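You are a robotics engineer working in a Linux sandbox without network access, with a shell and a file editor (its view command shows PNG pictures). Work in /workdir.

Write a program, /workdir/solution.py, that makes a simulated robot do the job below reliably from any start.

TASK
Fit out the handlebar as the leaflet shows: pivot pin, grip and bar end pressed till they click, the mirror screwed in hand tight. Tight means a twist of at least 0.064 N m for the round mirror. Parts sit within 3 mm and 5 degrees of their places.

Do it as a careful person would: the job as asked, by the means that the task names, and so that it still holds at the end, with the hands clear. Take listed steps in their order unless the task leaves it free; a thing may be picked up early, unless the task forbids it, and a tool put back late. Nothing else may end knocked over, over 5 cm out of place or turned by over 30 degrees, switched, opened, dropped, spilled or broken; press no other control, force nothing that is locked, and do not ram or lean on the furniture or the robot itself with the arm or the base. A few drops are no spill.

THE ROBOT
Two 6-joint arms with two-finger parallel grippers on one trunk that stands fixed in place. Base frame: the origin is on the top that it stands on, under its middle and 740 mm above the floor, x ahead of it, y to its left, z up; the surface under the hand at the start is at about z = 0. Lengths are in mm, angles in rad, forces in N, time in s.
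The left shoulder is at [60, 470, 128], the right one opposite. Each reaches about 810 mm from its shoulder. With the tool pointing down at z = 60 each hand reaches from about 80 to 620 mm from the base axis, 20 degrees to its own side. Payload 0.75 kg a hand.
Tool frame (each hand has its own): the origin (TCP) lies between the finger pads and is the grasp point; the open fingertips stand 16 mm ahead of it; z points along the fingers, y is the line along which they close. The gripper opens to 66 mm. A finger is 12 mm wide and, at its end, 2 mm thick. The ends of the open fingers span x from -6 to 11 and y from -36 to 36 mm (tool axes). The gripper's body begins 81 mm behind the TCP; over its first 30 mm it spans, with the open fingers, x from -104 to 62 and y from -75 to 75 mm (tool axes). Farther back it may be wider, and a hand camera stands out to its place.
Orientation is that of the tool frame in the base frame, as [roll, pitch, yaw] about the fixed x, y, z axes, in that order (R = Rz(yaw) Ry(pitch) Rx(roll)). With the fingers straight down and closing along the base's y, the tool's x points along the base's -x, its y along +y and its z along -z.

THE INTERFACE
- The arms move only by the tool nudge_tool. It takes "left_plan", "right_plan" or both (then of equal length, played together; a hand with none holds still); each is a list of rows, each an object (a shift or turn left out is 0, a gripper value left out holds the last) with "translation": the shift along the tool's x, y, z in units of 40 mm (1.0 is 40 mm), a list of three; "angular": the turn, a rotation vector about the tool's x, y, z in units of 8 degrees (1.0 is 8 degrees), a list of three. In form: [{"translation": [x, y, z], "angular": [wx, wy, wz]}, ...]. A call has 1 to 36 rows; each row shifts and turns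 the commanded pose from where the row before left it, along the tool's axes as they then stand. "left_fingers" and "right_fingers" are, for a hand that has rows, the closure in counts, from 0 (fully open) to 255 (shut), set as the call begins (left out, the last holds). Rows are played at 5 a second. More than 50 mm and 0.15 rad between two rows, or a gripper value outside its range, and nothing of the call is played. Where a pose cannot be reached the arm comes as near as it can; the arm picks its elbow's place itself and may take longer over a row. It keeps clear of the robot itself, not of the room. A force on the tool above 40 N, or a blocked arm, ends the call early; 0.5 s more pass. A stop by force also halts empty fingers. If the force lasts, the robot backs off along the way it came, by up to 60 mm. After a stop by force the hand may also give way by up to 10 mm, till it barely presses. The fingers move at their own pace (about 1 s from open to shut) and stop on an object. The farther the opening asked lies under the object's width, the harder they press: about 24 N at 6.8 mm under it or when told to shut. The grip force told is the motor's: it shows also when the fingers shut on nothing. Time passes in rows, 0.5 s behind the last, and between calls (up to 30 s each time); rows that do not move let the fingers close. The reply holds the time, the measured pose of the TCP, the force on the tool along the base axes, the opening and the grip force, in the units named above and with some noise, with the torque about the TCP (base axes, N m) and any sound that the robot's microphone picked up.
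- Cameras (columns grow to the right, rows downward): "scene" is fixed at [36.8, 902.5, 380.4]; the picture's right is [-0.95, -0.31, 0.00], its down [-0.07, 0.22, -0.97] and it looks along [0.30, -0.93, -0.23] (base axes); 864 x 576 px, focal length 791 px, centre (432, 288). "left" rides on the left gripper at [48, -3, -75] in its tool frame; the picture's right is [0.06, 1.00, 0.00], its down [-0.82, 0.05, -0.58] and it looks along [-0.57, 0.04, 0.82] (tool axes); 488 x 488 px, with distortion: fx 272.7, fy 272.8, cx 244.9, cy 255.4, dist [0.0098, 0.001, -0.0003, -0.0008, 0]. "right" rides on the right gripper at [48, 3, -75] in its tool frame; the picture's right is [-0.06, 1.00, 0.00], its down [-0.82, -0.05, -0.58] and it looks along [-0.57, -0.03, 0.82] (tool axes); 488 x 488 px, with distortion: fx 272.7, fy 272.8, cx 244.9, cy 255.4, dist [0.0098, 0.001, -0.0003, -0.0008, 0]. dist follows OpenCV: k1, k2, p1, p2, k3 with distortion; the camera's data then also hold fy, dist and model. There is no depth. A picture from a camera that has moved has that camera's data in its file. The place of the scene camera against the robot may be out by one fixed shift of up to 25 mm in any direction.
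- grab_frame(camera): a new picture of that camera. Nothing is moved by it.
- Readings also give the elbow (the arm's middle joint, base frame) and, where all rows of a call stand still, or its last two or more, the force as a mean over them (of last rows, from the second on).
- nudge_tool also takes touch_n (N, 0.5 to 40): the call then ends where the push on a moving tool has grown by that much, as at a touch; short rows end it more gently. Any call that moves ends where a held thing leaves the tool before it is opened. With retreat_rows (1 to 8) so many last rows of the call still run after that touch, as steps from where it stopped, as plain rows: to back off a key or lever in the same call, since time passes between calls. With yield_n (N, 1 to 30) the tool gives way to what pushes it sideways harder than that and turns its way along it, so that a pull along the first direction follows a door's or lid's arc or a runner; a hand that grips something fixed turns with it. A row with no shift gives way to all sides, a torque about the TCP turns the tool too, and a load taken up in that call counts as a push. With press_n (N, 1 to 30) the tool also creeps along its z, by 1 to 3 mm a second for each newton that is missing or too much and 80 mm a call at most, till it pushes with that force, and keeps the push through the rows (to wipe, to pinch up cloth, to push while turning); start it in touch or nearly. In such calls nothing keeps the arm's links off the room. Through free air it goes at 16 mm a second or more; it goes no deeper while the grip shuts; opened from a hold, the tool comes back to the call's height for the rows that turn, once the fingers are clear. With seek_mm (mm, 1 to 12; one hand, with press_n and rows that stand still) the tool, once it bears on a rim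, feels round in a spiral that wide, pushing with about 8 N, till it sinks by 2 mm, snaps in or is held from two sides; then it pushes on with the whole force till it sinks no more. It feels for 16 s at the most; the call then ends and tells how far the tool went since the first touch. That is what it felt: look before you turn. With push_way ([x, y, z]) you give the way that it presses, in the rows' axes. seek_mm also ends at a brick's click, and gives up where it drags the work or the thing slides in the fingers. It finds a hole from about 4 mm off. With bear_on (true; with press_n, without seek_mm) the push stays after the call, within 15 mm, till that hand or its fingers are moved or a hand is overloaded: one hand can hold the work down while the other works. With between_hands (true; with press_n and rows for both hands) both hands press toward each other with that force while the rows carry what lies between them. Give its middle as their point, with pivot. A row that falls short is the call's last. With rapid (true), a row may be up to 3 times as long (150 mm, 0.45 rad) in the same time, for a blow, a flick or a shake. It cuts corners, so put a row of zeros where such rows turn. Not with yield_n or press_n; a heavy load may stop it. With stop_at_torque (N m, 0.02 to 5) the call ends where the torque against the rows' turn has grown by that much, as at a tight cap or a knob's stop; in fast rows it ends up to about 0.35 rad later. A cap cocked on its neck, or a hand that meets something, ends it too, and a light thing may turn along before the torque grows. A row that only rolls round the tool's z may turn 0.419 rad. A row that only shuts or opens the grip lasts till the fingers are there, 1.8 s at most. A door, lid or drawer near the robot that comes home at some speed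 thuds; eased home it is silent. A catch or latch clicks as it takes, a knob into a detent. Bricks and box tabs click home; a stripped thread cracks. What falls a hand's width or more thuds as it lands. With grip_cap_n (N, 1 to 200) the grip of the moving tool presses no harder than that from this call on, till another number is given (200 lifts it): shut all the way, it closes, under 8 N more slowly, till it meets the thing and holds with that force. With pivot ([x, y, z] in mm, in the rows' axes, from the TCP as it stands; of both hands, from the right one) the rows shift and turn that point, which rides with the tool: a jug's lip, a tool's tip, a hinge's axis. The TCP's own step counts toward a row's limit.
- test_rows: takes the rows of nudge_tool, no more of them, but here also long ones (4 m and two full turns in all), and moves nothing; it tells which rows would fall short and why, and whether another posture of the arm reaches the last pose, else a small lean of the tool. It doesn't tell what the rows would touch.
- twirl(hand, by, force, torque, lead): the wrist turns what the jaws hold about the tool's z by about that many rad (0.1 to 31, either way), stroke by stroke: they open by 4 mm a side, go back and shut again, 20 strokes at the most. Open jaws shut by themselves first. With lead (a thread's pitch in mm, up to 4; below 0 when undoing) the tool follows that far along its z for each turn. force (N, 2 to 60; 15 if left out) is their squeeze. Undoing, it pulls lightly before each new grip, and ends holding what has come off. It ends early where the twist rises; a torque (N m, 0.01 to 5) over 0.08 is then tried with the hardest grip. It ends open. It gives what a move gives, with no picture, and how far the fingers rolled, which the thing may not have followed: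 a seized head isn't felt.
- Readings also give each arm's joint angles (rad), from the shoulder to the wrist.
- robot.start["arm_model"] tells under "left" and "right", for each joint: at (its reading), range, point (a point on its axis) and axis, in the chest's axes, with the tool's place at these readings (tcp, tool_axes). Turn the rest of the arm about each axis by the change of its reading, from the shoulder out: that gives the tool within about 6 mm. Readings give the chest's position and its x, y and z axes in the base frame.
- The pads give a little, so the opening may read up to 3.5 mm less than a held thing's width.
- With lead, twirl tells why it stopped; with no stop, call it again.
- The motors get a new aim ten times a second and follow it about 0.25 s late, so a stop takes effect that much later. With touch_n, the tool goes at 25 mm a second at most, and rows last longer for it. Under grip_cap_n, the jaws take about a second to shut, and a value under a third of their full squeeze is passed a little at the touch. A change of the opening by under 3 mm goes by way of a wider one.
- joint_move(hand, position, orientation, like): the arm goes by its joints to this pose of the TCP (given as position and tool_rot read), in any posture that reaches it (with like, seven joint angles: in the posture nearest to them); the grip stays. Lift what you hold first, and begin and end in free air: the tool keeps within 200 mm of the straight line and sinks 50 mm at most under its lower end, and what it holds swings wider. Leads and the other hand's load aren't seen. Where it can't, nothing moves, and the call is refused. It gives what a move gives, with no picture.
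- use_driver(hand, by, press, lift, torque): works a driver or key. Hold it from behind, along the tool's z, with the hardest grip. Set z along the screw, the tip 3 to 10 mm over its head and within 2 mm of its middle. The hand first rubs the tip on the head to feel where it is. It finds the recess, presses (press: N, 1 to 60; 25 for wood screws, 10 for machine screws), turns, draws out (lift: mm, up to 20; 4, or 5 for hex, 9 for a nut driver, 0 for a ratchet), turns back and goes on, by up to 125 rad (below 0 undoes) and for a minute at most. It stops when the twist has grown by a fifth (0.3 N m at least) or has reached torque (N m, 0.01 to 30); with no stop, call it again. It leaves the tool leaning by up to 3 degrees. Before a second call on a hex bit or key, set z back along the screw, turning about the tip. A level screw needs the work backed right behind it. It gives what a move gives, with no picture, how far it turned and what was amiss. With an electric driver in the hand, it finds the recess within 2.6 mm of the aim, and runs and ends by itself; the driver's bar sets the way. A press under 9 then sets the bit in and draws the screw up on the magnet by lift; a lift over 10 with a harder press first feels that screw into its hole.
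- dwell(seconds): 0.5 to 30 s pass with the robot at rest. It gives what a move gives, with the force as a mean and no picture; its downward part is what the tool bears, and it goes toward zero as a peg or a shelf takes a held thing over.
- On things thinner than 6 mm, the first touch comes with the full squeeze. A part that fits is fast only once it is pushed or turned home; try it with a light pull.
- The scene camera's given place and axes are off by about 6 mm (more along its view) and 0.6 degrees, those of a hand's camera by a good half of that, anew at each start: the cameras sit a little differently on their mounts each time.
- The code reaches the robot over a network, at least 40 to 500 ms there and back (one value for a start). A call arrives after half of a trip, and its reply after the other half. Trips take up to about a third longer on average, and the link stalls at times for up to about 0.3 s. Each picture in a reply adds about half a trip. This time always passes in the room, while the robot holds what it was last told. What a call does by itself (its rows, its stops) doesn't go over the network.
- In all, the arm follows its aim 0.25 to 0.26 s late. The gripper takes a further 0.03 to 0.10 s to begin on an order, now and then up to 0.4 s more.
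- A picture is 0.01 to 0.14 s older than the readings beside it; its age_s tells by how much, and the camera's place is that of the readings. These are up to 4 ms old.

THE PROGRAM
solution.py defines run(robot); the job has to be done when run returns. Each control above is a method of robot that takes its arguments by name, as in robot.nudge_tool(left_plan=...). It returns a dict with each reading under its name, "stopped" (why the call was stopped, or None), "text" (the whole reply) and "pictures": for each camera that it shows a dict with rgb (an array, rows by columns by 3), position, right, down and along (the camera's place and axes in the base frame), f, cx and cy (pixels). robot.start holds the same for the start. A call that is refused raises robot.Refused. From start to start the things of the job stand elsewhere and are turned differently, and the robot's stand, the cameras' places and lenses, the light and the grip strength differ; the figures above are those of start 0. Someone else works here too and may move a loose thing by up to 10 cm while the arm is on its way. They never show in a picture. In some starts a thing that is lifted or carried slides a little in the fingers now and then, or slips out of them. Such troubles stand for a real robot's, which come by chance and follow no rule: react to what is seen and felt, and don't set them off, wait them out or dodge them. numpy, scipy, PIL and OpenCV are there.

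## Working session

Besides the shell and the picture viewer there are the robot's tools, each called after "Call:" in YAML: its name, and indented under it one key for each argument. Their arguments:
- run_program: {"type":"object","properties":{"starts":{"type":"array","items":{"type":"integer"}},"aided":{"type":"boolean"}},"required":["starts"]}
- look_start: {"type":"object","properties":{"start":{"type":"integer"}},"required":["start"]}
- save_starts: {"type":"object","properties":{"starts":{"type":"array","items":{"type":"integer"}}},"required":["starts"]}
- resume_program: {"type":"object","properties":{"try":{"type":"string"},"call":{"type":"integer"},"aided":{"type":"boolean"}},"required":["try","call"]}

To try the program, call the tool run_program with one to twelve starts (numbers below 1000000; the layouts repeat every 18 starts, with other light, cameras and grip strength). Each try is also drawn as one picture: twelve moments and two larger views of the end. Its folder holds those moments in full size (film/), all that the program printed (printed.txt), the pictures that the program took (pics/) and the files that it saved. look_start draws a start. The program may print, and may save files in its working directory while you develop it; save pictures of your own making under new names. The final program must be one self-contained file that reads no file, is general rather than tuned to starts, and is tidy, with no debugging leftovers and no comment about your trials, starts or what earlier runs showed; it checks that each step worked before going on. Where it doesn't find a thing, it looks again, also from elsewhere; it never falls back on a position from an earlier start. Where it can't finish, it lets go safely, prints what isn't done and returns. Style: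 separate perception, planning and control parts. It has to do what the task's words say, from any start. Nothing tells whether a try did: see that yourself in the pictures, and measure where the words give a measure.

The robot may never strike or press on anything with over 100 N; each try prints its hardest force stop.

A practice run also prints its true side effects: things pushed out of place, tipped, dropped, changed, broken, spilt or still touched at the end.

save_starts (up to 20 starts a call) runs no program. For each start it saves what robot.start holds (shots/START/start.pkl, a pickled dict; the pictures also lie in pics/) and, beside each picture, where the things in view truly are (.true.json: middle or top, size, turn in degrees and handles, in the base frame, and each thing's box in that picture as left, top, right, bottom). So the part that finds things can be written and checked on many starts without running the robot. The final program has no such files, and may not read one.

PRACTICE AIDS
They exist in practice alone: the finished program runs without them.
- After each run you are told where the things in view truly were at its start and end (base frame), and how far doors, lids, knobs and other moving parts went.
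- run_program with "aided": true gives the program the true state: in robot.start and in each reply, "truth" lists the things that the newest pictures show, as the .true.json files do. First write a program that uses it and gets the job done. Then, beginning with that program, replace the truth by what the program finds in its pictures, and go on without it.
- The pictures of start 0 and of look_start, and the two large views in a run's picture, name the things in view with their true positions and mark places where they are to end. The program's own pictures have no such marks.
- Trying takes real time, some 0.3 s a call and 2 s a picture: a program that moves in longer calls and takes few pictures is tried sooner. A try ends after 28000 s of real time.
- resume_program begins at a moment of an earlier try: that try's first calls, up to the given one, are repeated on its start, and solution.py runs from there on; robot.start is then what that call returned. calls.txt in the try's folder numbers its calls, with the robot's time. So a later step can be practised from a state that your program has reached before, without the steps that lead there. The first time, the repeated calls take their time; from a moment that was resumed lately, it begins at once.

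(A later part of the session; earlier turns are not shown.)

```bash
cd /workdir; ls; wc -l src/*; cat build.sh; cat /tmp/ed.py; cat src/i_fitting.py
```

```text
build.sh
dev
pics
runs
shots
solution.py
src
start0
   200 src/a_geometry.py
   170 src/b_shapes.py
    80 src/b_tarm.py
   328 src/c_vision.py
   243 src/d_world.py
   246 src/e_detect.py
   493 src/f_plan.py
   198 src/g_control.py
   435 src/h_skills.py
   356 src/i_fitting.py
  2749 total
#!/bin/bash
# ./build.sh            -> final solution.py from src/
# ./build.sh dev/x.py   -> src + dev hooks + that experiment
cd /workdir
cat src/*.py > solution.py
if [ -n "$1" ]; then cat dev/hooks.py "$@" >> solution.py; fi
python -c "import ast;ast.parse(open('solution.py').read())" && wc -l solution.py
def sub(path, old, new, count=1):
    s=open(path).read()
    assert s.count(old)>=1, (path, old[:60])
    if count==1: assert s.count(old)==1, (path, old[:60], s.count(old))
    open(path,'w').write(s.replace(old,new))
def between(path, first, last, new):
    """replaces from the start of `first` up to (not including) `last` (None: the end)"""
    s=open(path).read(); assert s.count(first)==1,(path,first,s.count(first)); i=s.index(first); j=len(s) if last is None else s.index(last,i)
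    open(path,'w').write(s[:i]+new+s[j:])
A,B,T,C,D,E,F,G,H,I=('/workdir/src/'+n+'.py' for n in 'a_geometry b_shapes b_tarm c_vision d_world e_detect f_plan g_control h_skills i_fitting'.split())
# ======================================================================================
# Skills: fitting the parts
# ======================================================================================

CLICKING = (PIN, GRIP, PLUG)
PRESS_LIMITS = {LEVER: 4, PIN: 24, RING: 8, TUBE: 10, GRIP: 24, PLUG: 28}       # N
SLACK = {kind: EX * (kind is LEVER) for kind in PARTS}      # the way in which a mouth is wider than its part
WRIST_SWING = 2.75
SCREW_GRIP, TIGHT_TWIST = 16.0, 0.2     # N and N m


def across(kind, angle):
    """A direction square to a part's axis, in the axes of its seat; the lever's slot is tight only in height."""
    return rotation(kind.axis * angle) @ np.roll(kind.axis, 1) * ((0.3, 1, 1) if kind is LEVER else 1)


def cant(kind, distance):
    """How a part is turned on its way in: the lever meets its slot with one corner first."""
    tip = np.array(MOUTHS[kind][1])
    return shift(*tip) @ spin(EZ, (kind is LEVER) * np.clip(distance - 8, 0, 8) * DEG) @ shift(*-tip)


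class Fitting(Handling):
    """Bringing a held part to its seat."""
    tight = False       # whether the mirror has been felt to be tight

    def tool_at(self, side, kind, distance, aside=(0, 0, 0)):
        target = self.seat(kind) @ shift(*kind.axis * distance + aside) @ cant(kind, distance)
        return tool_for(kind, target, self.world[kind].local, self.hands[side].pose)

    def by_head(self, kind):
        """Whether a held part is the mirror, held so that the wrist can turn it."""
        return kind is MIRROR and self.world[kind].local[2, 2] < -0.9

    def push(self, kind, force):
        return -force * self.seat(kind)[:3, :3] @ kind.axis

    def advance(self, side, kind, distance, force=0.0, aside=(0, 0, 0), pace=4.0):
        """Moves a held part along its axis, pushing with a force; gives how far from its seat it got."""
        self.hands[side].line(self.tool_at(side, kind, distance, aside), pace, force=self.push(kind, force))
        return self.offset(kind)[0]

    def watch(self, side, kind, slip=0.3):
        """Refits a held part, allowing for more and more slip; True if it is seen."""
        views = self.look(OTHER[side], side)[0]
        if self.by_head(kind):
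            del views[side]     # its own hand's camera has only the head in view, edge on
        self.check_grip(side, kind)
        return self.world.track(views, kind, [self.slip(kind, size) for size in (slip, 4, 12)]) > 0

    def post_observer(self, side, kind, eyes):
        """Puts the free hand's camera at a new place from which it sees a part go in, clear of the working hand."""
        hand, (mouth, tip) = self.hands[side], MOUTHS[kind]
        around = np.vstack([np.eye(3), -np.eye(3), 3 * kind.axis]) * 14
        points = place(self.seat(kind), tip + kind.axis * (mouth + 12) + around)
        tools = [self.tool_at(side, kind, distance) for distance in np.linspace(0, mouth, int(mouth / 50) + 2)]
        tools.append(tools[0] @ shift(z=-HOVER))
        stroke = [solid for tool in tools for solid in arm_solids(side, tool, hand.arm.width + 14)]
        if self.by_head(kind):
            stroke += [(SWEPT_HAND, tools[0]), (SWEPT_HAND, tools[-1])]
        if not self.go_to_see(OTHER[side], kind, points, (130, 160, 200, 250), 25, [self.eye(side), *eyes], stroke):
            self.park(OTHER[side])
        eyes.append(self.eye(OTHER[side]))

    def present(self, side, kind, eyes):
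        """Brings a held part before its seat, where the cameras of both hands see it."""
        hand = self.hands[side]
        for _ in range(3):
            in_hand, plan = self.world[kind].local, self.mating_as_held(side, kind)
            if plan is None:
                raise Setback(f"the {kind.name} has turned in the fingers")
            goal = plan[0] @ shift(*kind.axis * self.way_in(kind)[2]) @ inverse(in_hand)
            self.travel(side, goal @ spin(EZ, self.by_head(kind) * (-WRIST_SWING - hand.joints_for(goal)[5])))
            self.post_observer(side, kind, eyes)
            if self.watch(side, kind, 1.5) and distance_between(in_hand, self.world[kind].local) < 25:
                return
        raise Setback(f"the {kind.name} is not seen at rest in the hand")

    def line_up(self, side, kind, aside):
        """Sets the part's leading end a little before the mouth, that far off the axis."""
        hand, (mouth, tip) = self.hands[side], MOUTHS[kind]
        for _ in range(3):
            distance, miss = self.offset(kind)
            far = distance > mouth + 12 or np.linalg.norm(miss - aside) > 4.5
            goal = self.tool_at(side, kind, mouth + (9 if far else 3), aside)
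            if far or distance_between(hand.pose, goal) > 4:
                hand.line(goal, pace=6)
            if not far:
                hand.settle(goal, self.seat(kind) @ shift(*tip + kind.axis * mouth), 0.55 + kind.axis + SLACK[kind])
            self.watch(side, kind)
            if not far and np.linalg.norm((self.offset(kind)[1] - aside) / (1 + SLACK[kind])) < 0.9:
                return

    def wiggle(self, side, kind, aside):
        """Feels round for the mouth under a light push."""
        hand, distance = self.hands[side], self.offset(kind)[0] - 1
        spiral = [aside + across(kind, angle) * (1 + angle / 5) for angle in np.linspace(0, 5 * np.pi, 30)]
        path = [self.tool_at(side, kind, distance, spot) for spot in (*spiral, aside)]
        self.rig.play({hand: hand.aims_along(path, self.push(kind, 2.5))})

    def enter(self, side, kind):
        """Gets the part's leading end in, by tries round the spot where the mouth is seen from ever new sides."""
        mouth, eyes = MOUTHS[kind][0], []
        self.present(side, kind, eyes)
        for attempt in range(5):
            if attempt or kind is MIRROR:
                self.post_observer(side, kind, eyes)
                self.watch(side, kind)
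            aside = 2.5 * SLACK[kind] + across(kind, attempt * 2 * np.pi / 3) * 1.4 * (attempt > 1)
            self.line_up(side, kind, aside)
            if self.advance(side, kind, mouth - 5, 1.5, aside) > mouth - 3.5:
                self.wiggle(side, kind, aside)
                self.advance(side, kind, mouth - 6, 2.5, aside)
            self.watch(side, kind, 1)
            if self.entered(kind):
                return
            self.advance(side, kind, mouth + 7, aside=aside)
            self.watch(side, kind, 1)
        raise Setback(f"the {kind.name} does not go in")

    def drive(self, side, kind):
        """Pushes an entered part home, harder wherever it sticks, till it clicks or stops."""
        end, force = self.way_in(kind)[0] if kind is RING else 0, 2.0
        distance = self.offset(kind)[0]
        while force <= PRESS_LIMITS[kind] and distance > -6:
            stride = 3 if force > 4 else 16 if distance > 45 else 7
            goal = max(distance - stride, end - 0.5)
            before, distance = distance, self.advance(side, kind, goal, force, pace=stride / 2)
            if force > 15:
                self.world.loosen(STUB, flat_spread(0.7, 0.3))
            if self.rig.clicked if kind in CLICKING else distance < end + 0.8:
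                return
            if before - distance < 1:
                force += 2 if kind is LEVER else 4
            elif distance > 6:
                force = max(force - 2, 2)

    def nestle_lever(self, side):
        """Pushes the lever into the corner of its slot, where its hole lies under that for the pin."""
        corner = self.seat(LEVER)[:3, :3] @ -(EX + EY)
        self.hands[side].line(self.tool_at(side, LEVER, -0.5, -EX), pace=2, force=2 * corner)

    def hang_lever(self):
        """Takes the lever to droop in its slot, as deep and turned as far as it was last known."""
        seat = self.seat(LEVER)
        known = inverse(seat) @ self.world[LEVER].pose
        hanging = flat_pose(*known[:2, 3], yaw_of(known), -0.3) @ spin(EY, 2 * DEG)
        self.world.put(LEVER, seat @ hanging, spread([1, 1, 0.3], [0.8, 0.6, 1.5]), self.world[STUB])

    def tap_ring(self, side):
        """Pushes the ring the last of its way with the fingers narrowed to either side of the bar."""
        hand, seat, width = self.hands[side], self.seat(RING), 27
        back = inverse(seat)
        fingers = place(back @ hand.pose, hand_balls(width)[:, :3])
        lead = fingers[np.linalg.norm(fingers[:, 1:], axis=1) < 18.5, 0].min() - 2.5
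        start = hand.pose
        before, home = (seat @ shift(x - lead) @ back @ start for x in (self.offset(RING)[0] + 7, -0.5))
        hand.line(before, pace=6)
        hand.grip(width)
        hand.line(home, pace=3, force=self.push(RING, 2.5))
        hand.line(seat @ shift(6) @ back @ home, pace=6)
        hand.grip(50)
        self.world.put(RING, seat @ shift(1), spread([2.5, 1, 1], 2), self.world[STUB])

    def turn_mirror(self, side, angle, force=0.0):
        """Turns the held mirror clockwise about the boss, a little at a time; True once it is tight."""
        hand, seat = self.hands[side], self.seat(MIRROR)
        start, width = self.tool_at(side, MIRROR, self.offset(MIRROR)[0]), hand.arm.width
        marks = np.linspace(0, angle, int(abs(angle) / (0.3 if self.offset(MIRROR)[0] < 1.3 else 0.8)) + 2)
        for first, last in zip(marks, marks[1:]):
            hand.follow([seat @ spin(EZ, -turn) @ inverse(seat) @ start for turn in np.linspace(first, last, 5)],
                        pace=28, force=self.push(MIRROR, force))
            if abs(hand.arm.torque[2]) > TIGHT_TWIST or hand.arm.width > width + 2:
                return True
        return False

    def regrip_mirror(self, side):
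        """Lets the mirror stand, turns the wrist back over it and takes it again."""
        hand, body = self.hands[side], self.world[MIRROR]
        self.let_go(side, MIRROR, self.world[STUB])
        over = shift(z=HOVER)
        hold = min(head_holds(), key=lambda hold: abs(hand.joints_for(body.pose @ hold.tool)[5] + 1.3))
        above = over @ hand.pose
        hand.follow([*straight_path(hand.pose, above),
                     *joint_path(side, solve_joints(side, np.array([above, over @ body.pose @ hold.tool])))], pace=28)
        self.stand_mirror()
        if not (self.sees(MIRROR, OTHER[side], side) and self.entered(MIRROR)):
            raise Setback("the mirror does not stand in the boss")
        hand.line(body.pose @ hold.tool)
        hand.grip(0, SCREW_GRIP)
        if abs(hand.arm.width - hold.width) > 3.5:
            raise Setback("the fingers missed the mirror")
        self.world.put(MIRROR, body.pose, spread(1, 1), hand.arm)

    def stand_mirror(self):
        """Takes the mirror to be upright in the boss, as deep and turned as far as it was last known."""
        seat = self.seat(MIRROR)
        turn = spin(EZ, yaw_of(inverse(seat) @ self.world[MIRROR].pose))
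        self.world.put(MIRROR, seat @ shift(z=self.offset(MIRROR)[0]) @ turn, spread([0.5, 0.5, 1.2], [1, 1, 5]),
                       self.world[STUB])

    def screw_in(self, side):
        """Turns the mirror stroke by stroke, with a light push till the thread has surely caught."""
        hand, turned = self.hands[side], 0.0
        for _ in range(16):
            stroke = WRIST_SWING - hand.arm.joints[5]
            push, turned = 3 * (turned < 5), turned + stroke
            if self.turn_mirror(side, stroke, push):
                self.tight = self.offset(MIRROR)[0] < 3
                if self.tight:
                    return
                self.turn_mirror(side, -min(0.6, hand.arm.joints[5] + WRIST_SWING))
            self.regrip_mirror(side)
        raise Setback("the mirror does not get tight")


# ======================================================================================
# The job
# ======================================================================================

TRIES = 8
PIN_ON_LEVER = 11.0     # a pin that stands higher than this over its seat has missed the lever's hole


class Job(Fitting):
    def find_loose_parts(self):
        for kind in (LEVER, PIN):
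            if not self.world[kind].known:
                self.world[kind].lead = self.world[LEVER_BOARD].position
                self.find(kind)

    def fitted(self, kind):
        distance, aside = self.offset(kind)
        if kind in (*CLICKING, MIRROR):
            return self.entered(kind) and distance < 4.5 and (self.tight if kind is MIRROR else self.rig.clicked)
        slant = 10 if kind is RING else 5       # the tube presses the ring flat
        return abs(distance) < 2.2 and np.linalg.norm(aside) < 2.5 and self.slant(kind) < slant * DEG

    def fit(self, kind):
        if not self.holder(kind):
            self.locate(kind)
            if self.fitted(kind):
                return
            if kind is PIN and self.entered(PIN) and self.offset(PIN)[0] > PIN_ON_LEVER:
                self.put_in(LEVER)
                self.locate(PIN)
        self.put_in(kind)

    def put_in(self, kind):
        side = self.fetch(kind)
        if self.entered(kind):
            self.post_observer(side, kind, [])
        else:
            self.rig.clicked = self.tight = False
            self.enter(side, kind)
        if self.by_head(kind):
            self.screw_in(side)
        elif kind is MIRROR:    # held by the stem, it is left standing in the boss and taken by the head
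            self.let_go(side, kind, self.world[STUB])
            self.draw_back(side)
            self.stand_mirror()
            return self.put_in(kind)
        else:
            self.drive(side, kind)
            if kind is LEVER:
                self.nestle_lever(side)
            self.watch(side, kind, 1)
            if not self.entered(kind):
                raise Setback(f"the {kind.name} has gone astray")
        self.let_go(side, kind, self.world[STUB])
        if kind is LEVER:
            self.hang_lever()
        if kind is RING:
            self.tap_ring(side)
        self.draw_back(side)
        self.world.loosen(kind, spread(2 * kind.axis, 0))
        if not (self.sees(kind, OTHER[side], side) and self.fitted(kind)):
            raise Setback(f"the {kind.name} is not home")

    def near_seat(self, kind):
        distance, aside = self.offset(kind)
        return -6 < distance < self.way_in(kind)[2] and np.linalg.norm(aside) < 10

    def steady_hand(self, side):
        """Brings a hand out of touch, and notes what it has lost."""
        hand = self.hands[side]
        for kind in self.held(side):
            if self.lost(side, kind) and self.entered(kind):
                self.world.put(kind, self.world[kind].pose, spread(3, 3), self.world[STUB])
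            elif self.lost(side, kind):
                self.world.forget(kind)
            elif self.near_seat(kind) and not self.entered(kind):
                self.advance(side, kind, self.way_in(kind)[2])
            else:
                hand.relax()
        if not self.held(side) and hand.arm.width < OPEN - 3:
            hand.grip(hand.arm.width + 10)
            self.draw_back(side, 25)

    def recover(self):
        """Brings the hands and the belief back into a state from which a step can start again."""
        self.rig.call("dwell", seconds=1.5)
        for side in SHOULDERS:
            self.steady_hand(side)
        stub, free = self.world[STUB], [side for side in SHOULDERS if not self.held(side)]
        if stub.known:
            before = stub.pose
            self.world.loosen(STUB, flat_spread(1.5, 0.7))
            if not self.look(*SHOULDERS)[1] and not self.check_stub(free[0]):
                self.find(STUB)
            if distance_between(before, stub.pose) > 30 and len(free) == 2:
                self.arrange_stub()

    def attempt(self, name, step):
        tries = 0
        while tries < TRIES:
            try:
                if tries:
                    self.recover()
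                step()
                return True
            except Setback as setback:
                print(f"{name}: {setback}")
                tries += setback.tries
        return False

    def give_up(self, side, kind):
        """Leaves a held part in its seat or on the mat, if need be by way of the other hand."""
        if self.entered(kind):
            self.let_go(side, kind, self.world[STUB])
            self.draw_back(side)
        elif not (self.lay_down(side, kind)
                  or self.hand_over(side, kind, passing_holds(kind)) and self.lay_down(OTHER[side], kind)):
            raise Setback(f"no room to lay the {kind.name} down")

    def clear_hands(self):
        for side in SHOULDERS:
            for kind in self.held(side):
                self.give_up(side, kind)
        for side in SHOULDERS:
            self.park(side)

    def carry_out(self):
        steps = [("find the stub and the boards", self.survey), ("find the loose parts", self.find_loose_parts),
                 ("turn the stub to the arms", self.arrange_stub)]
        steps += [(f"fit the {kind.name}", functools.partial(self.fit, kind)) for kind in PARTS]
        steps += [("check the lever", functools.partial(self.fit, LEVER))]
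        while steps and self.attempt(*steps[0]):
            steps.pop(0)
        if not self.attempt("clear the hands", self.clear_hands):
            steps.append(("clear the hands", None))
        print("Not done: " + "; ".join(name for name, _ in steps) if steps else "The handlebar is fitted out.")


def run(robot):
    Job(robot).carry_out()
```

```bash
cd /workdir; cat src/h_skills.py
```

```text
# ======================================================================================
# Skills: moving about, looking, taking and letting go
# ======================================================================================

FIXTURES = (GRIP_BOARD, LEVER_BOARD, STUB, LEAFLET)
WORKERS = {LEVER: "left", PIN: "left", RING: "right", TUBE: "right", GRIP: "right", PLUG: "right", MIRROR: "left"}
UNEXPLORED = [box((100, 700), (-520, 520), (0, 190), "mat"), box((560, 700), (-340, 300), (0, 270), "mat")]
SURVEY = ((310, 290, 285, -0.6, 20), (265, 185, 260, -1.1, 10))     # x, y, z, yaw and tilt of the left hand
SEARCH_SPOTS = np.array([(x, y, 10.0) for x in (140, 320, 500) for y in range(-475, 476, 190)])
CLOSE_RANGES, WIDE_RANGES = (170, 200, 240), (370, 330, 420)


def overhead(side, x, y, z, yaw, tilt_deg):
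    """A tool pose high over the bench, given for the left hand and mirrored for the right."""
    sign = np.sign(SHOULDERS[side][1])
    return flat_pose(x, y * sign, yaw * sign, z) @ spin(EY, tilt_deg * DEG) @ DOWNWARD


def parking(side):
    return overhead(side, 300, 380, 280, -0.4, 0)


def side_for(kind, point):
    """The arm that looks for a thing at a point: the one that is to fit it, unless the other is much nearer."""
    bias = {"left": 200, "right": -200}.get(WORKERS.get(kind), 0)
    return "left" if point[1] + bias > 0 else "right"


class Moving:
    """Collision-free moves of the hands."""

    def __init__(self, robot):
        self.rig = Rig(robot)
        self.world, self.hands = self.rig.world, self.rig.hands

    def held(self, side):
        return [kind for kind in PARTS if self.world[kind].parent is self.world.arms[side]]

    def holder(self, kind):
        return next((side for side in SHOULDERS if kind in self.held(side)), None)

    def obstacles(self, side):
        unexplored = [(UNEXPLORED, np.eye(4))] * (not all(self.world[kind].known for kind in FIXTURES))
        return self.world.solids(self.held(side)) + self.world.arms[OTHER[side]].solids() + unexplored

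    def way_to(self, side, goal):
        hand = self.hands[side]
        balls = hand_balls(round(hand.arm.width))
        for kind in self.held(side):
            balls = with_part(balls, kind, self.world[kind].local)
        return plan_path(side, hand.pose, goal, balls, self.obstacles(side))

    def reach(self, side, goal, make_way=True):
        """Moves a hand through free air; the other, if empty, makes way if it has to. False if there is no way."""
        path, other = self.way_to(side, goal), OTHER[side]
        if not path and make_way and not self.held(other) and self.reach(other, parking(other), make_way=False):
            path = self.way_to(side, goal)
        if path:
            self.hands[side].travel(path)
        return bool(path)

    def travel(self, side, goal, make_way=True):
        if not self.reach(side, goal, make_way):
            raise Setback(f"no free way for the {side} hand")

    def park(self, side):
        """Takes an empty hand out of the way."""
        if not self.held(side) and distance_between(self.hands[side].pose, parking(side)) > 30:
            self.travel(side, parking(side))


class Looking(Moving):
    """Finding things and keeping track of them."""

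    def __init__(self, robot):
        super().__init__(robot)
        self.eyes = {kind: [] for kind in self.world.bodies}    # the places from which each thing has been studied

    def look(self, *sides):
        """Takes pictures and refits the fixtures to them; gives the views, and whether the stub was in one."""
        views = self.rig.pictures(*sides)
        seen = {kind for kind in (STUB, LEVER_BOARD, GRIP_BOARD) for side, view in views.items()
                if self.world[kind].known and self.world.observe(view, side, kind).taken}
        return views, STUB in seen

    def sees(self, kind, *sides):
        return refind(self.world, self.look(*sides)[0], kind)

    def eye(self, side, tool=None):
        arm = self.world.arms[side]
        return place(arm.pose if tool is None else tool, arm.mount[:3, 3])

    def go_to_see(self, side, kind, points, ranges, height, unlike=(), reserved=()):
        """Takes a hand's camera to where it sees points of a thing; False if there is no such place."""
        unlike = list(unlike)
        for _ in range(3):
            covers = [*self.world.solids((kind, STAND)), *self.world.arms[OTHER[side]].solids(), *reserved]
            solids = [*self.obstacles(side), *reserved]
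            goal = plan_vantage(self.world.arms[side], np.array(points), ranges, solids, covers, height, unlike)
            if goal is None or self.reach(side, goal):
                return goal is not None
            unlike.append(self.eye(side, goal))
        return False

    def go_to_study(self, side, kind, where, height):
        """Takes a hand's camera close to a thing, from another side than the last times."""
        points = place(where, part_points(kind))
        ranges = CLOSE_RANGES if kind in PARTS else WIDE_RANGES
        there = self.go_to_see(side, kind, points[::len(points) // 24 + 1], ranges, height, self.eyes[kind][-2:])
        self.eyes[kind].append(self.eye(side))
        return there

    def overview(self, side, spot, height=70, unlike=()):
        """Looks at the bench round a spot and checks the fixtures; gives the views and what was seen."""
        if spot[1] * np.sign(SHOULDERS[side][1]) < 250:
            self.park(OTHER[side])
        points = spot + 90 * np.array([0 * EZ, EX, EY, -EX, -EY])
        if not self.go_to_see(side, STUB, points, WIDE_RANGES, height, unlike):
            return {}, []
        views = self.rig.pictures(side)
        return views, [kind for kind in FIXTURES if recognise(self.world, views, kind)]

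    def survey(self):
        """Finds the fixtures, and has both cameras see the stub so that both arms agree on it."""
        witnesses = set()
        for spot in SURVEY:
            for side in SHOULDERS:
                self.travel(side, overhead(side, *spot))
            views = self.rig.pictures(*SHOULDERS)
            witnesses |= {kind: recognise(self.world, views, kind) for kind in FIXTURES}[STUB]
        for kind in FIXTURES:
            if not self.world[kind].known:
                self.find(kind)
        for side in sorted(set(SHOULDERS) - witnesses):
            if not self.check_stub(side):
                raise Setback("the stub is not seen")

    def check_stub(self, side):
        """Sees the stub anew with one camera, also where it has been moved; False if it is not seen."""
        eyes = []
        while len(eyes) < 3 and STUB not in self.overview(side, self.world[STUB].position, unlike=eyes)[1]:
            eyes.append(self.eye(side))
        return len(eyes) < 3

    def find(self, kind):
        """Searches the bench outward from where a thing was last, steeply and then more aslant."""
        near = np.r_[np.clip(self.world[kind].position[:2], BENCH[0] + 100, BENCH[1] - 100), 10]
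        spots = [near, *SEARCH_SPOTS[np.argsort(np.linalg.norm(SEARCH_SPOTS - near, axis=1))]]
        rounds = [(65, spots[:4]), (45, spots[:3]), (65, spots[4:]), (45, spots[3:])]
        decoys = []
        for height, spot in [(height, spot) for height, some in rounds for spot in some]:
            side = side_for(None, spot)
            views, seen = self.overview(side, spot, height)
            if kind in seen:
                return
            for sighting in sightings(self.world, views[side], side, kind)[:3] if views else ():
                point = sighting.spot[:3, 3]
                merits = [merit + 0.05 for decoy, merit in decoys if np.linalg.norm(point - decoy) < 25]
                if sighting.merit > max(merits, default=WEAK_MERIT):
                    if self.confirm(kind, sighting):
                        return
                    decoys.append((point, sighting.merit))
        raise Setback(f"the {kind.name} was not found", tries=3)

    def confirm(self, kind, sighting):
        """Looks at a sighting from two sides, and adopts the thing if it is there."""
        side = side_for(None, sighting.pose[:3, 3])
        for height in (65, 45):
            if self.go_to_study(side, kind, sighting.pose, height):
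                best = best_sighting(self.world, self.look(side)[0], kind, FAIR_MERIT if kind in PARTS else SURE_MERIT)
                if best:
                    adopt(self.world, kind, best)
                    return True
        return False

    def study(self, kind):
        """Takes a close look, or two, at where a part is believed to be; True if it is there."""
        body = self.world[kind]
        for _ in range(2 * body.known):
            side = side_for(kind, body.position)
            self.world.loosen(kind, self.world.play(kind, 1.5, 1))
            if self.go_to_study(side, kind, body.pose, 55) and self.sees(kind, side):
                return True
        return False

    def locate(self, kind):
        """Makes sure where a part lies: by a close look where it is believed to be, else by a search."""
        if not self.study(kind):
            self.find(kind)
            self.study(kind)


# How far from its seat each part first meets the stub, and where on the part that happens.
MOUTHS = {LEVER: (20.9, (-8.9, -9, 0)), PIN: (22.1, (0, 0, -16.5)), RING: (126.3, (-2.5, 0, 0)),
          TUBE: (121.3, (-59.5, 0, 0)), GRIP: (114.0, (-59, 0, 0)), PLUG: (29.7, (-28, 0, 0)),
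          MIRROR: (10.0, (0, 0, 0))}
STAGING = 22.0


class Handling(Looking):
    """Taking parts, passing them on and letting them go, and sliding the stub."""

    def __init__(self, robot):
        super().__init__(robot)
        self.tried = {kind: [] for kind in PARTS}       # the tool poses at which each part has been gripped

    def seat(self, kind):
        return self.world[STUB].pose @ kind.seat

    def offset(self, kind):
        """How far a part is from its seat along its axis, and how far its leading end is off that axis."""
        tip = np.array(MOUTHS[kind][1])
        miss = place(inverse(self.seat(kind)) @ self.world[kind].pose, tip) - tip
        return miss @ kind.axis, miss - (miss @ kind.axis) * kind.axis

    def slant(self, kind):
        """The angle between a part and its seat."""
        turn = inverse(self.seat(kind)) @ self.world[kind].pose
        if kind is LEVER:
            return np.linalg.norm(rotation_vector(turn))
        return np.arccos(np.clip(kind.axis @ turn[:3, :3] @ kind.axis, -1, 1))

    def entered(self, kind):
        distance, aside = self.offset(kind)
        return -6 < distance < MOUTHS[kind][0] - 3.5 and np.linalg.norm(aside) < 6 and self.slant(kind) < 20 * DEG

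    def way_in(self, kind):
        """The distances from the seat at which the hand has to be clear."""
        mouth = MOUTHS[kind][0]
        return {RING: 8.0, PIN: 0.0}.get(kind, 1.5), mouth, mouth + STAGING

    def mating(self, side, kind, in_hand, width, least):
        return plan_mating(side, kind, self.seat(kind), in_hand, self.way_in(kind), width + 8,
                           self.world.solids([kind]), least)

    def mating_as_held(self, side, kind):
        return self.mating(side, kind, self.world[kind].local, self.hands[side].arm.width, -2.5)

    def fitting_holds(self, side, kind):
        """The holds in which an arm can bring a part to its seat, with the cost of that."""
        options = head_holds() if kind is MIRROR and self.entered(kind) else holds(kind)
        plans = [(hold, self.mating(side, kind, inverse(hold.tool), hold.width, 0.5)) for hold in options]
        return [replace(hold, cost=hold.cost + plan[1]) for hold, plan in plans if plan]

    def pick_plan(self, side, kind, options):
        giver = self.world.arms[OTHER[side]].solids() if self.holder(kind) else []
        return plan_pick(side, kind, self.world[kind].pose, options, self.world.solids([kind]) + giver,
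                         self.tried[kind])

    def hover(self, side, kind, options):
        """Puts the open hand before a part, and gives the hold for it."""
        body = self.world[kind]
        for _ in range(3):
            hold = self.pick_plan(side, kind, options)
            if hold is None:
                raise Setback(f"no way to take the {kind.name}")
            planned = body.pose @ hold.tool
            self.travel(side, planned @ shift(z=-HOVER))
            if not self.sees(kind, side):
                raise Setback(f"the {kind.name} is not where it was")
            if distance_between(body.pose @ hold.tool, planned) < 8:
                return hold
        raise Setback(f"the {kind.name} does not stay put")

    def take(self, side, kind, options):
        hand, hold = self.hands[side], self.hover(side, kind, options)
        goal = self.world[kind].pose @ hold.tool
        other = [(shape, shift(z=FAR) @ where) for shape, where in self.world.arms[OTHER[side]].solids()]
        if clearances(side, shift(z=FAR) @ goal[None], hand_balls(OPEN), other)[0] < 15:
            self.park(OTHER[side])
        self.tried[kind].append(goal)
        hand.grip(hold.opening)
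        hand.line(goal @ shift(z=-14))
        hand.settle(goal @ shift(z=-14), within=1.2, tries=3)
        hand.line(goal, pace=6)
        hand.settle(goal, within=0.9, tries=3)
        hand.grip(0)
        if abs(hand.arm.width - hold.width + 1) > 3.5:
            self.world.loosen(kind, spread(4, 4))
            hand.grip(hold.opening)
            hand.line(goal @ shift(z=-HOVER))
            raise Setback(f"the fingers missed the {kind.name}")
        pads = shift(PAD_X, 0, 10)
        slip = step_between(goal @ pads, hand.pose @ pads) * (1, 0, 1, kind is LEVER, 1, 0)
        in_hand = inverse(hold.tool @ pads @ step_pose(slip) @ inverse(pads))
        self.world.put(kind, hand.pose @ in_hand, np.zeros((6, 6)), hand.arm)
        self.world.loosen(kind, self.slip(kind, 1.5) + spread(0.4, 0))

    def pick_up(self, kind):
        """Takes a part, in a hold in which it can be fitted if there is one."""
        worker = WORKERS[kind]
        for side, fitting in ((worker, True), (OTHER[worker], True), (OTHER[worker], False), (worker, False)):
            options = self.fitting_holds(side, kind) if fitting else passing_holds(kind)
            if self.pick_plan(side, kind, options):
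                self.take(side, kind, options)
                if not self.entered(kind):
                    self.hands[side].line(shift(z=LIFT) @ self.hands[side].pose, pace=8)
                return self.check_grip(side, kind)
        raise Setback(f"no way to take the {kind.name}")

    def pass_on(self, side, kind):
        """Lays a part down, or hands it to the other arm, so that it can be taken in a better way."""
        fitting = {taker: self.fitting_holds(taker, kind) for taker in SHOULDERS}
        for takers in (fitting, {OTHER[side]: passing_holds(kind)}):
            if self.lay_down(side, kind, takers):
                return self.locate(kind)
            if self.hand_over(side, kind, takers[OTHER[side]]):
                return
        raise Setback(f"the {kind.name} cannot be fitted as it is held")

    def fetch(self, kind):
        """Gets a part that has been located into a hand that can fit it; gives that hand's side."""
        for _ in range(6):
            side = self.holder(kind)
            if side is None:
                self.pick_up(kind)
            elif self.entered(kind) or self.mating_as_held(side, kind):
                return side
            else:
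                self.pass_on(side, kind)
        raise Setback(f"the {kind.name} is not got into a fit hold")

    def hand_over(self, side, kind, options):
        """Passes a part to the other hand in the air; False if that can take it in none of these holds."""
        hand, solids = self.hands[side], self.world.solids([kind])
        goal, options = plan_offer(side, kind, self.world[kind].local, hand.arm.width, solids, options)
        if goal is None:
            return False
        self.park(OTHER[side])
        self.travel(side, goal)
        self.check_grip(side, kind)
        self.world.loosen(kind, self.slip(kind, 2))
        self.take(OTHER[side], kind, options)
        hand.grip(hand.arm.width + 14)
        self.draw_back(side)
        return True

    def lay_down(self, side, kind, takers=None):
        """Lays a part on the mat; False if there is no room, or none where one of the takers gets at it."""
        hand = self.hands[side]
        goal = plan_lay_down(side, kind, self.world[kind].local, hand.arm.width, self.world.solids([kind]), takers)
        if goal is None:
            return False
        self.travel(side, shift(z=LIFT) @ goal)
        hand.line(goal, pace=6)
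        self.let_go(side, kind)
        self.draw_back(side)
        self.world.loosen(kind, spread(4, 4))
        return True

    def lost(self, side, kind):
        return self.hands[side].arm.width < 0.5 * min(hold.width for hold in passing_holds(kind))

    def check_grip(self, side, kind):
        if self.lost(side, kind):
            raise Setback(f"the {kind.name} has slipped out")

    def slip(self, kind, size):
        """The covariance of a held part's sliding between the pads by about so many mm, and turning there."""
        doubt = spread([size, 0.12, size], np.array([1.5 if kind is LEVER else 0.9, 1.5, 0.6]) * size)
        return carried(doubt, shift(-PAD_X, 0, -10) @ self.world[kind].local)

    def let_go(self, side, kind, parent=None):
        """Opens the fingers a little, so that the part stays where it is."""
        hand = self.hands[side]
        hand.relax()
        self.world.put(kind, self.world[kind].pose, spread(1.5, 2), parent)
        hand.grip(OPEN if kind is MIRROR else hand.arm.width + 14)

    def draw_back(self, side, distance=HOVER):
        hand = self.hands[side]
        hand.line(hand.pose @ shift(z=-distance), pace=10)
        hand.grip(OPEN)

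    def stub_spot(self):
        where = self.world[STUB].pose
        return np.r_[where[:2, 3], yaw_of(where)]

    def arrange_stub(self):
        """Slides the stub to where both arms can work on it, in as few holds as will do."""
        for _ in range(6):
            mast = rolls(PIN, 24)[:, :2, 0] * 62
            fixed = [ground_points(kind, self.world[kind].pose) for kind in (LEVER_BOARD, GRIP_BOARD, LEAFLET)]
            loose = [ground_points(kind, self.world[kind].pose) for kind in PARTS
                     if self.world[kind].known and self.world[kind].parent is None]
            spots = plan_slide(self.stub_spot(), np.vstack([mast, *fixed]), np.vstack([mast, *loose]))
            if np.linalg.norm((spots[-1] - spots[0]) / WORKING_RANGE) < 0.7:
                return
            path = [flat_pose(*spot) for spot in spots]
            riders = [kind for kind in PARTS if self.world[kind].parent is self.world[STUB]]
            solids = self.world.solids([STUB, *riders])
            for count in range(len(path), 2, -2):
                chosen = plan_two_holds(path[:count], solids)
                if chosen:
                    self.slide_stub(path[:count], chosen)
                    break
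            else:
                raise Setback("no way to hold the stub")
        raise Setback("the stub does not get to its working spot")

    def slide_stub(self, path, chosen):
        stub = self.world[STUB]
        for index, (side, hold) in enumerate(chosen.items()):
            self.travel(side, stub.pose @ hold.tool @ shift(z=-HOVER), make_way=index == 0)
        if not self.look(*chosen)[1] or distance_between(stub.pose, path[0]) > 15:
            raise Setback("the stub is not where it was")
        for side, hold in chosen.items():
            self.hands[side].line(stub.pose @ hold.tool)
            self.hands[side].settle(stub.pose @ hold.tool, within=1.5, turn=1.5 * DEG, tries=2)
        path = np.array([stub.pose, *paced(path, 5)])
        places = [hold.tool[0, 3] for hold in chosen.values()]
        forces = np.array([sliding_forces(step, places) for step in map(step_between, path, path[1:])])
        try:
            for side in chosen:
                self.hands[side].grip(0)
            aims = {}
            for index, (side, hold) in enumerate(chosen.items()):
                hand = self.hands[side]
                aims[hand] = [hand.aims_along([where @ hold.tool], where[:3, :3] @ force)[0]
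                              for where, force in zip(path[1:], forces[:, index])]
            self.rig.play(aims)
        finally:
            post, bar = (self.hands[side].pose @ inverse(hold.tool) for side, hold in chosen.items())
            post, bar = place(post, (-121, 0, 84)), place(bar, (55, 0, BAR_Z))
            yaw = np.arctan2(*(bar - post)[1::-1])
            self.world.put(STUB, flat_pose(*post[:2], yaw) @ shift(121), flat_spread(6, 3))
            self.rig.play({hand: [hand.rest(hand.arm.joints)] for hand in self.hands.values()})
            for side in chosen:
                self.hands[side].grip(OPEN)
            for side in chosen:
                self.hands[side].line(self.hands[side].pose @ shift(z=-HOVER))
        if not self.look(*chosen)[1]:
            raise Setback("the stub is not where it was slid to")
```

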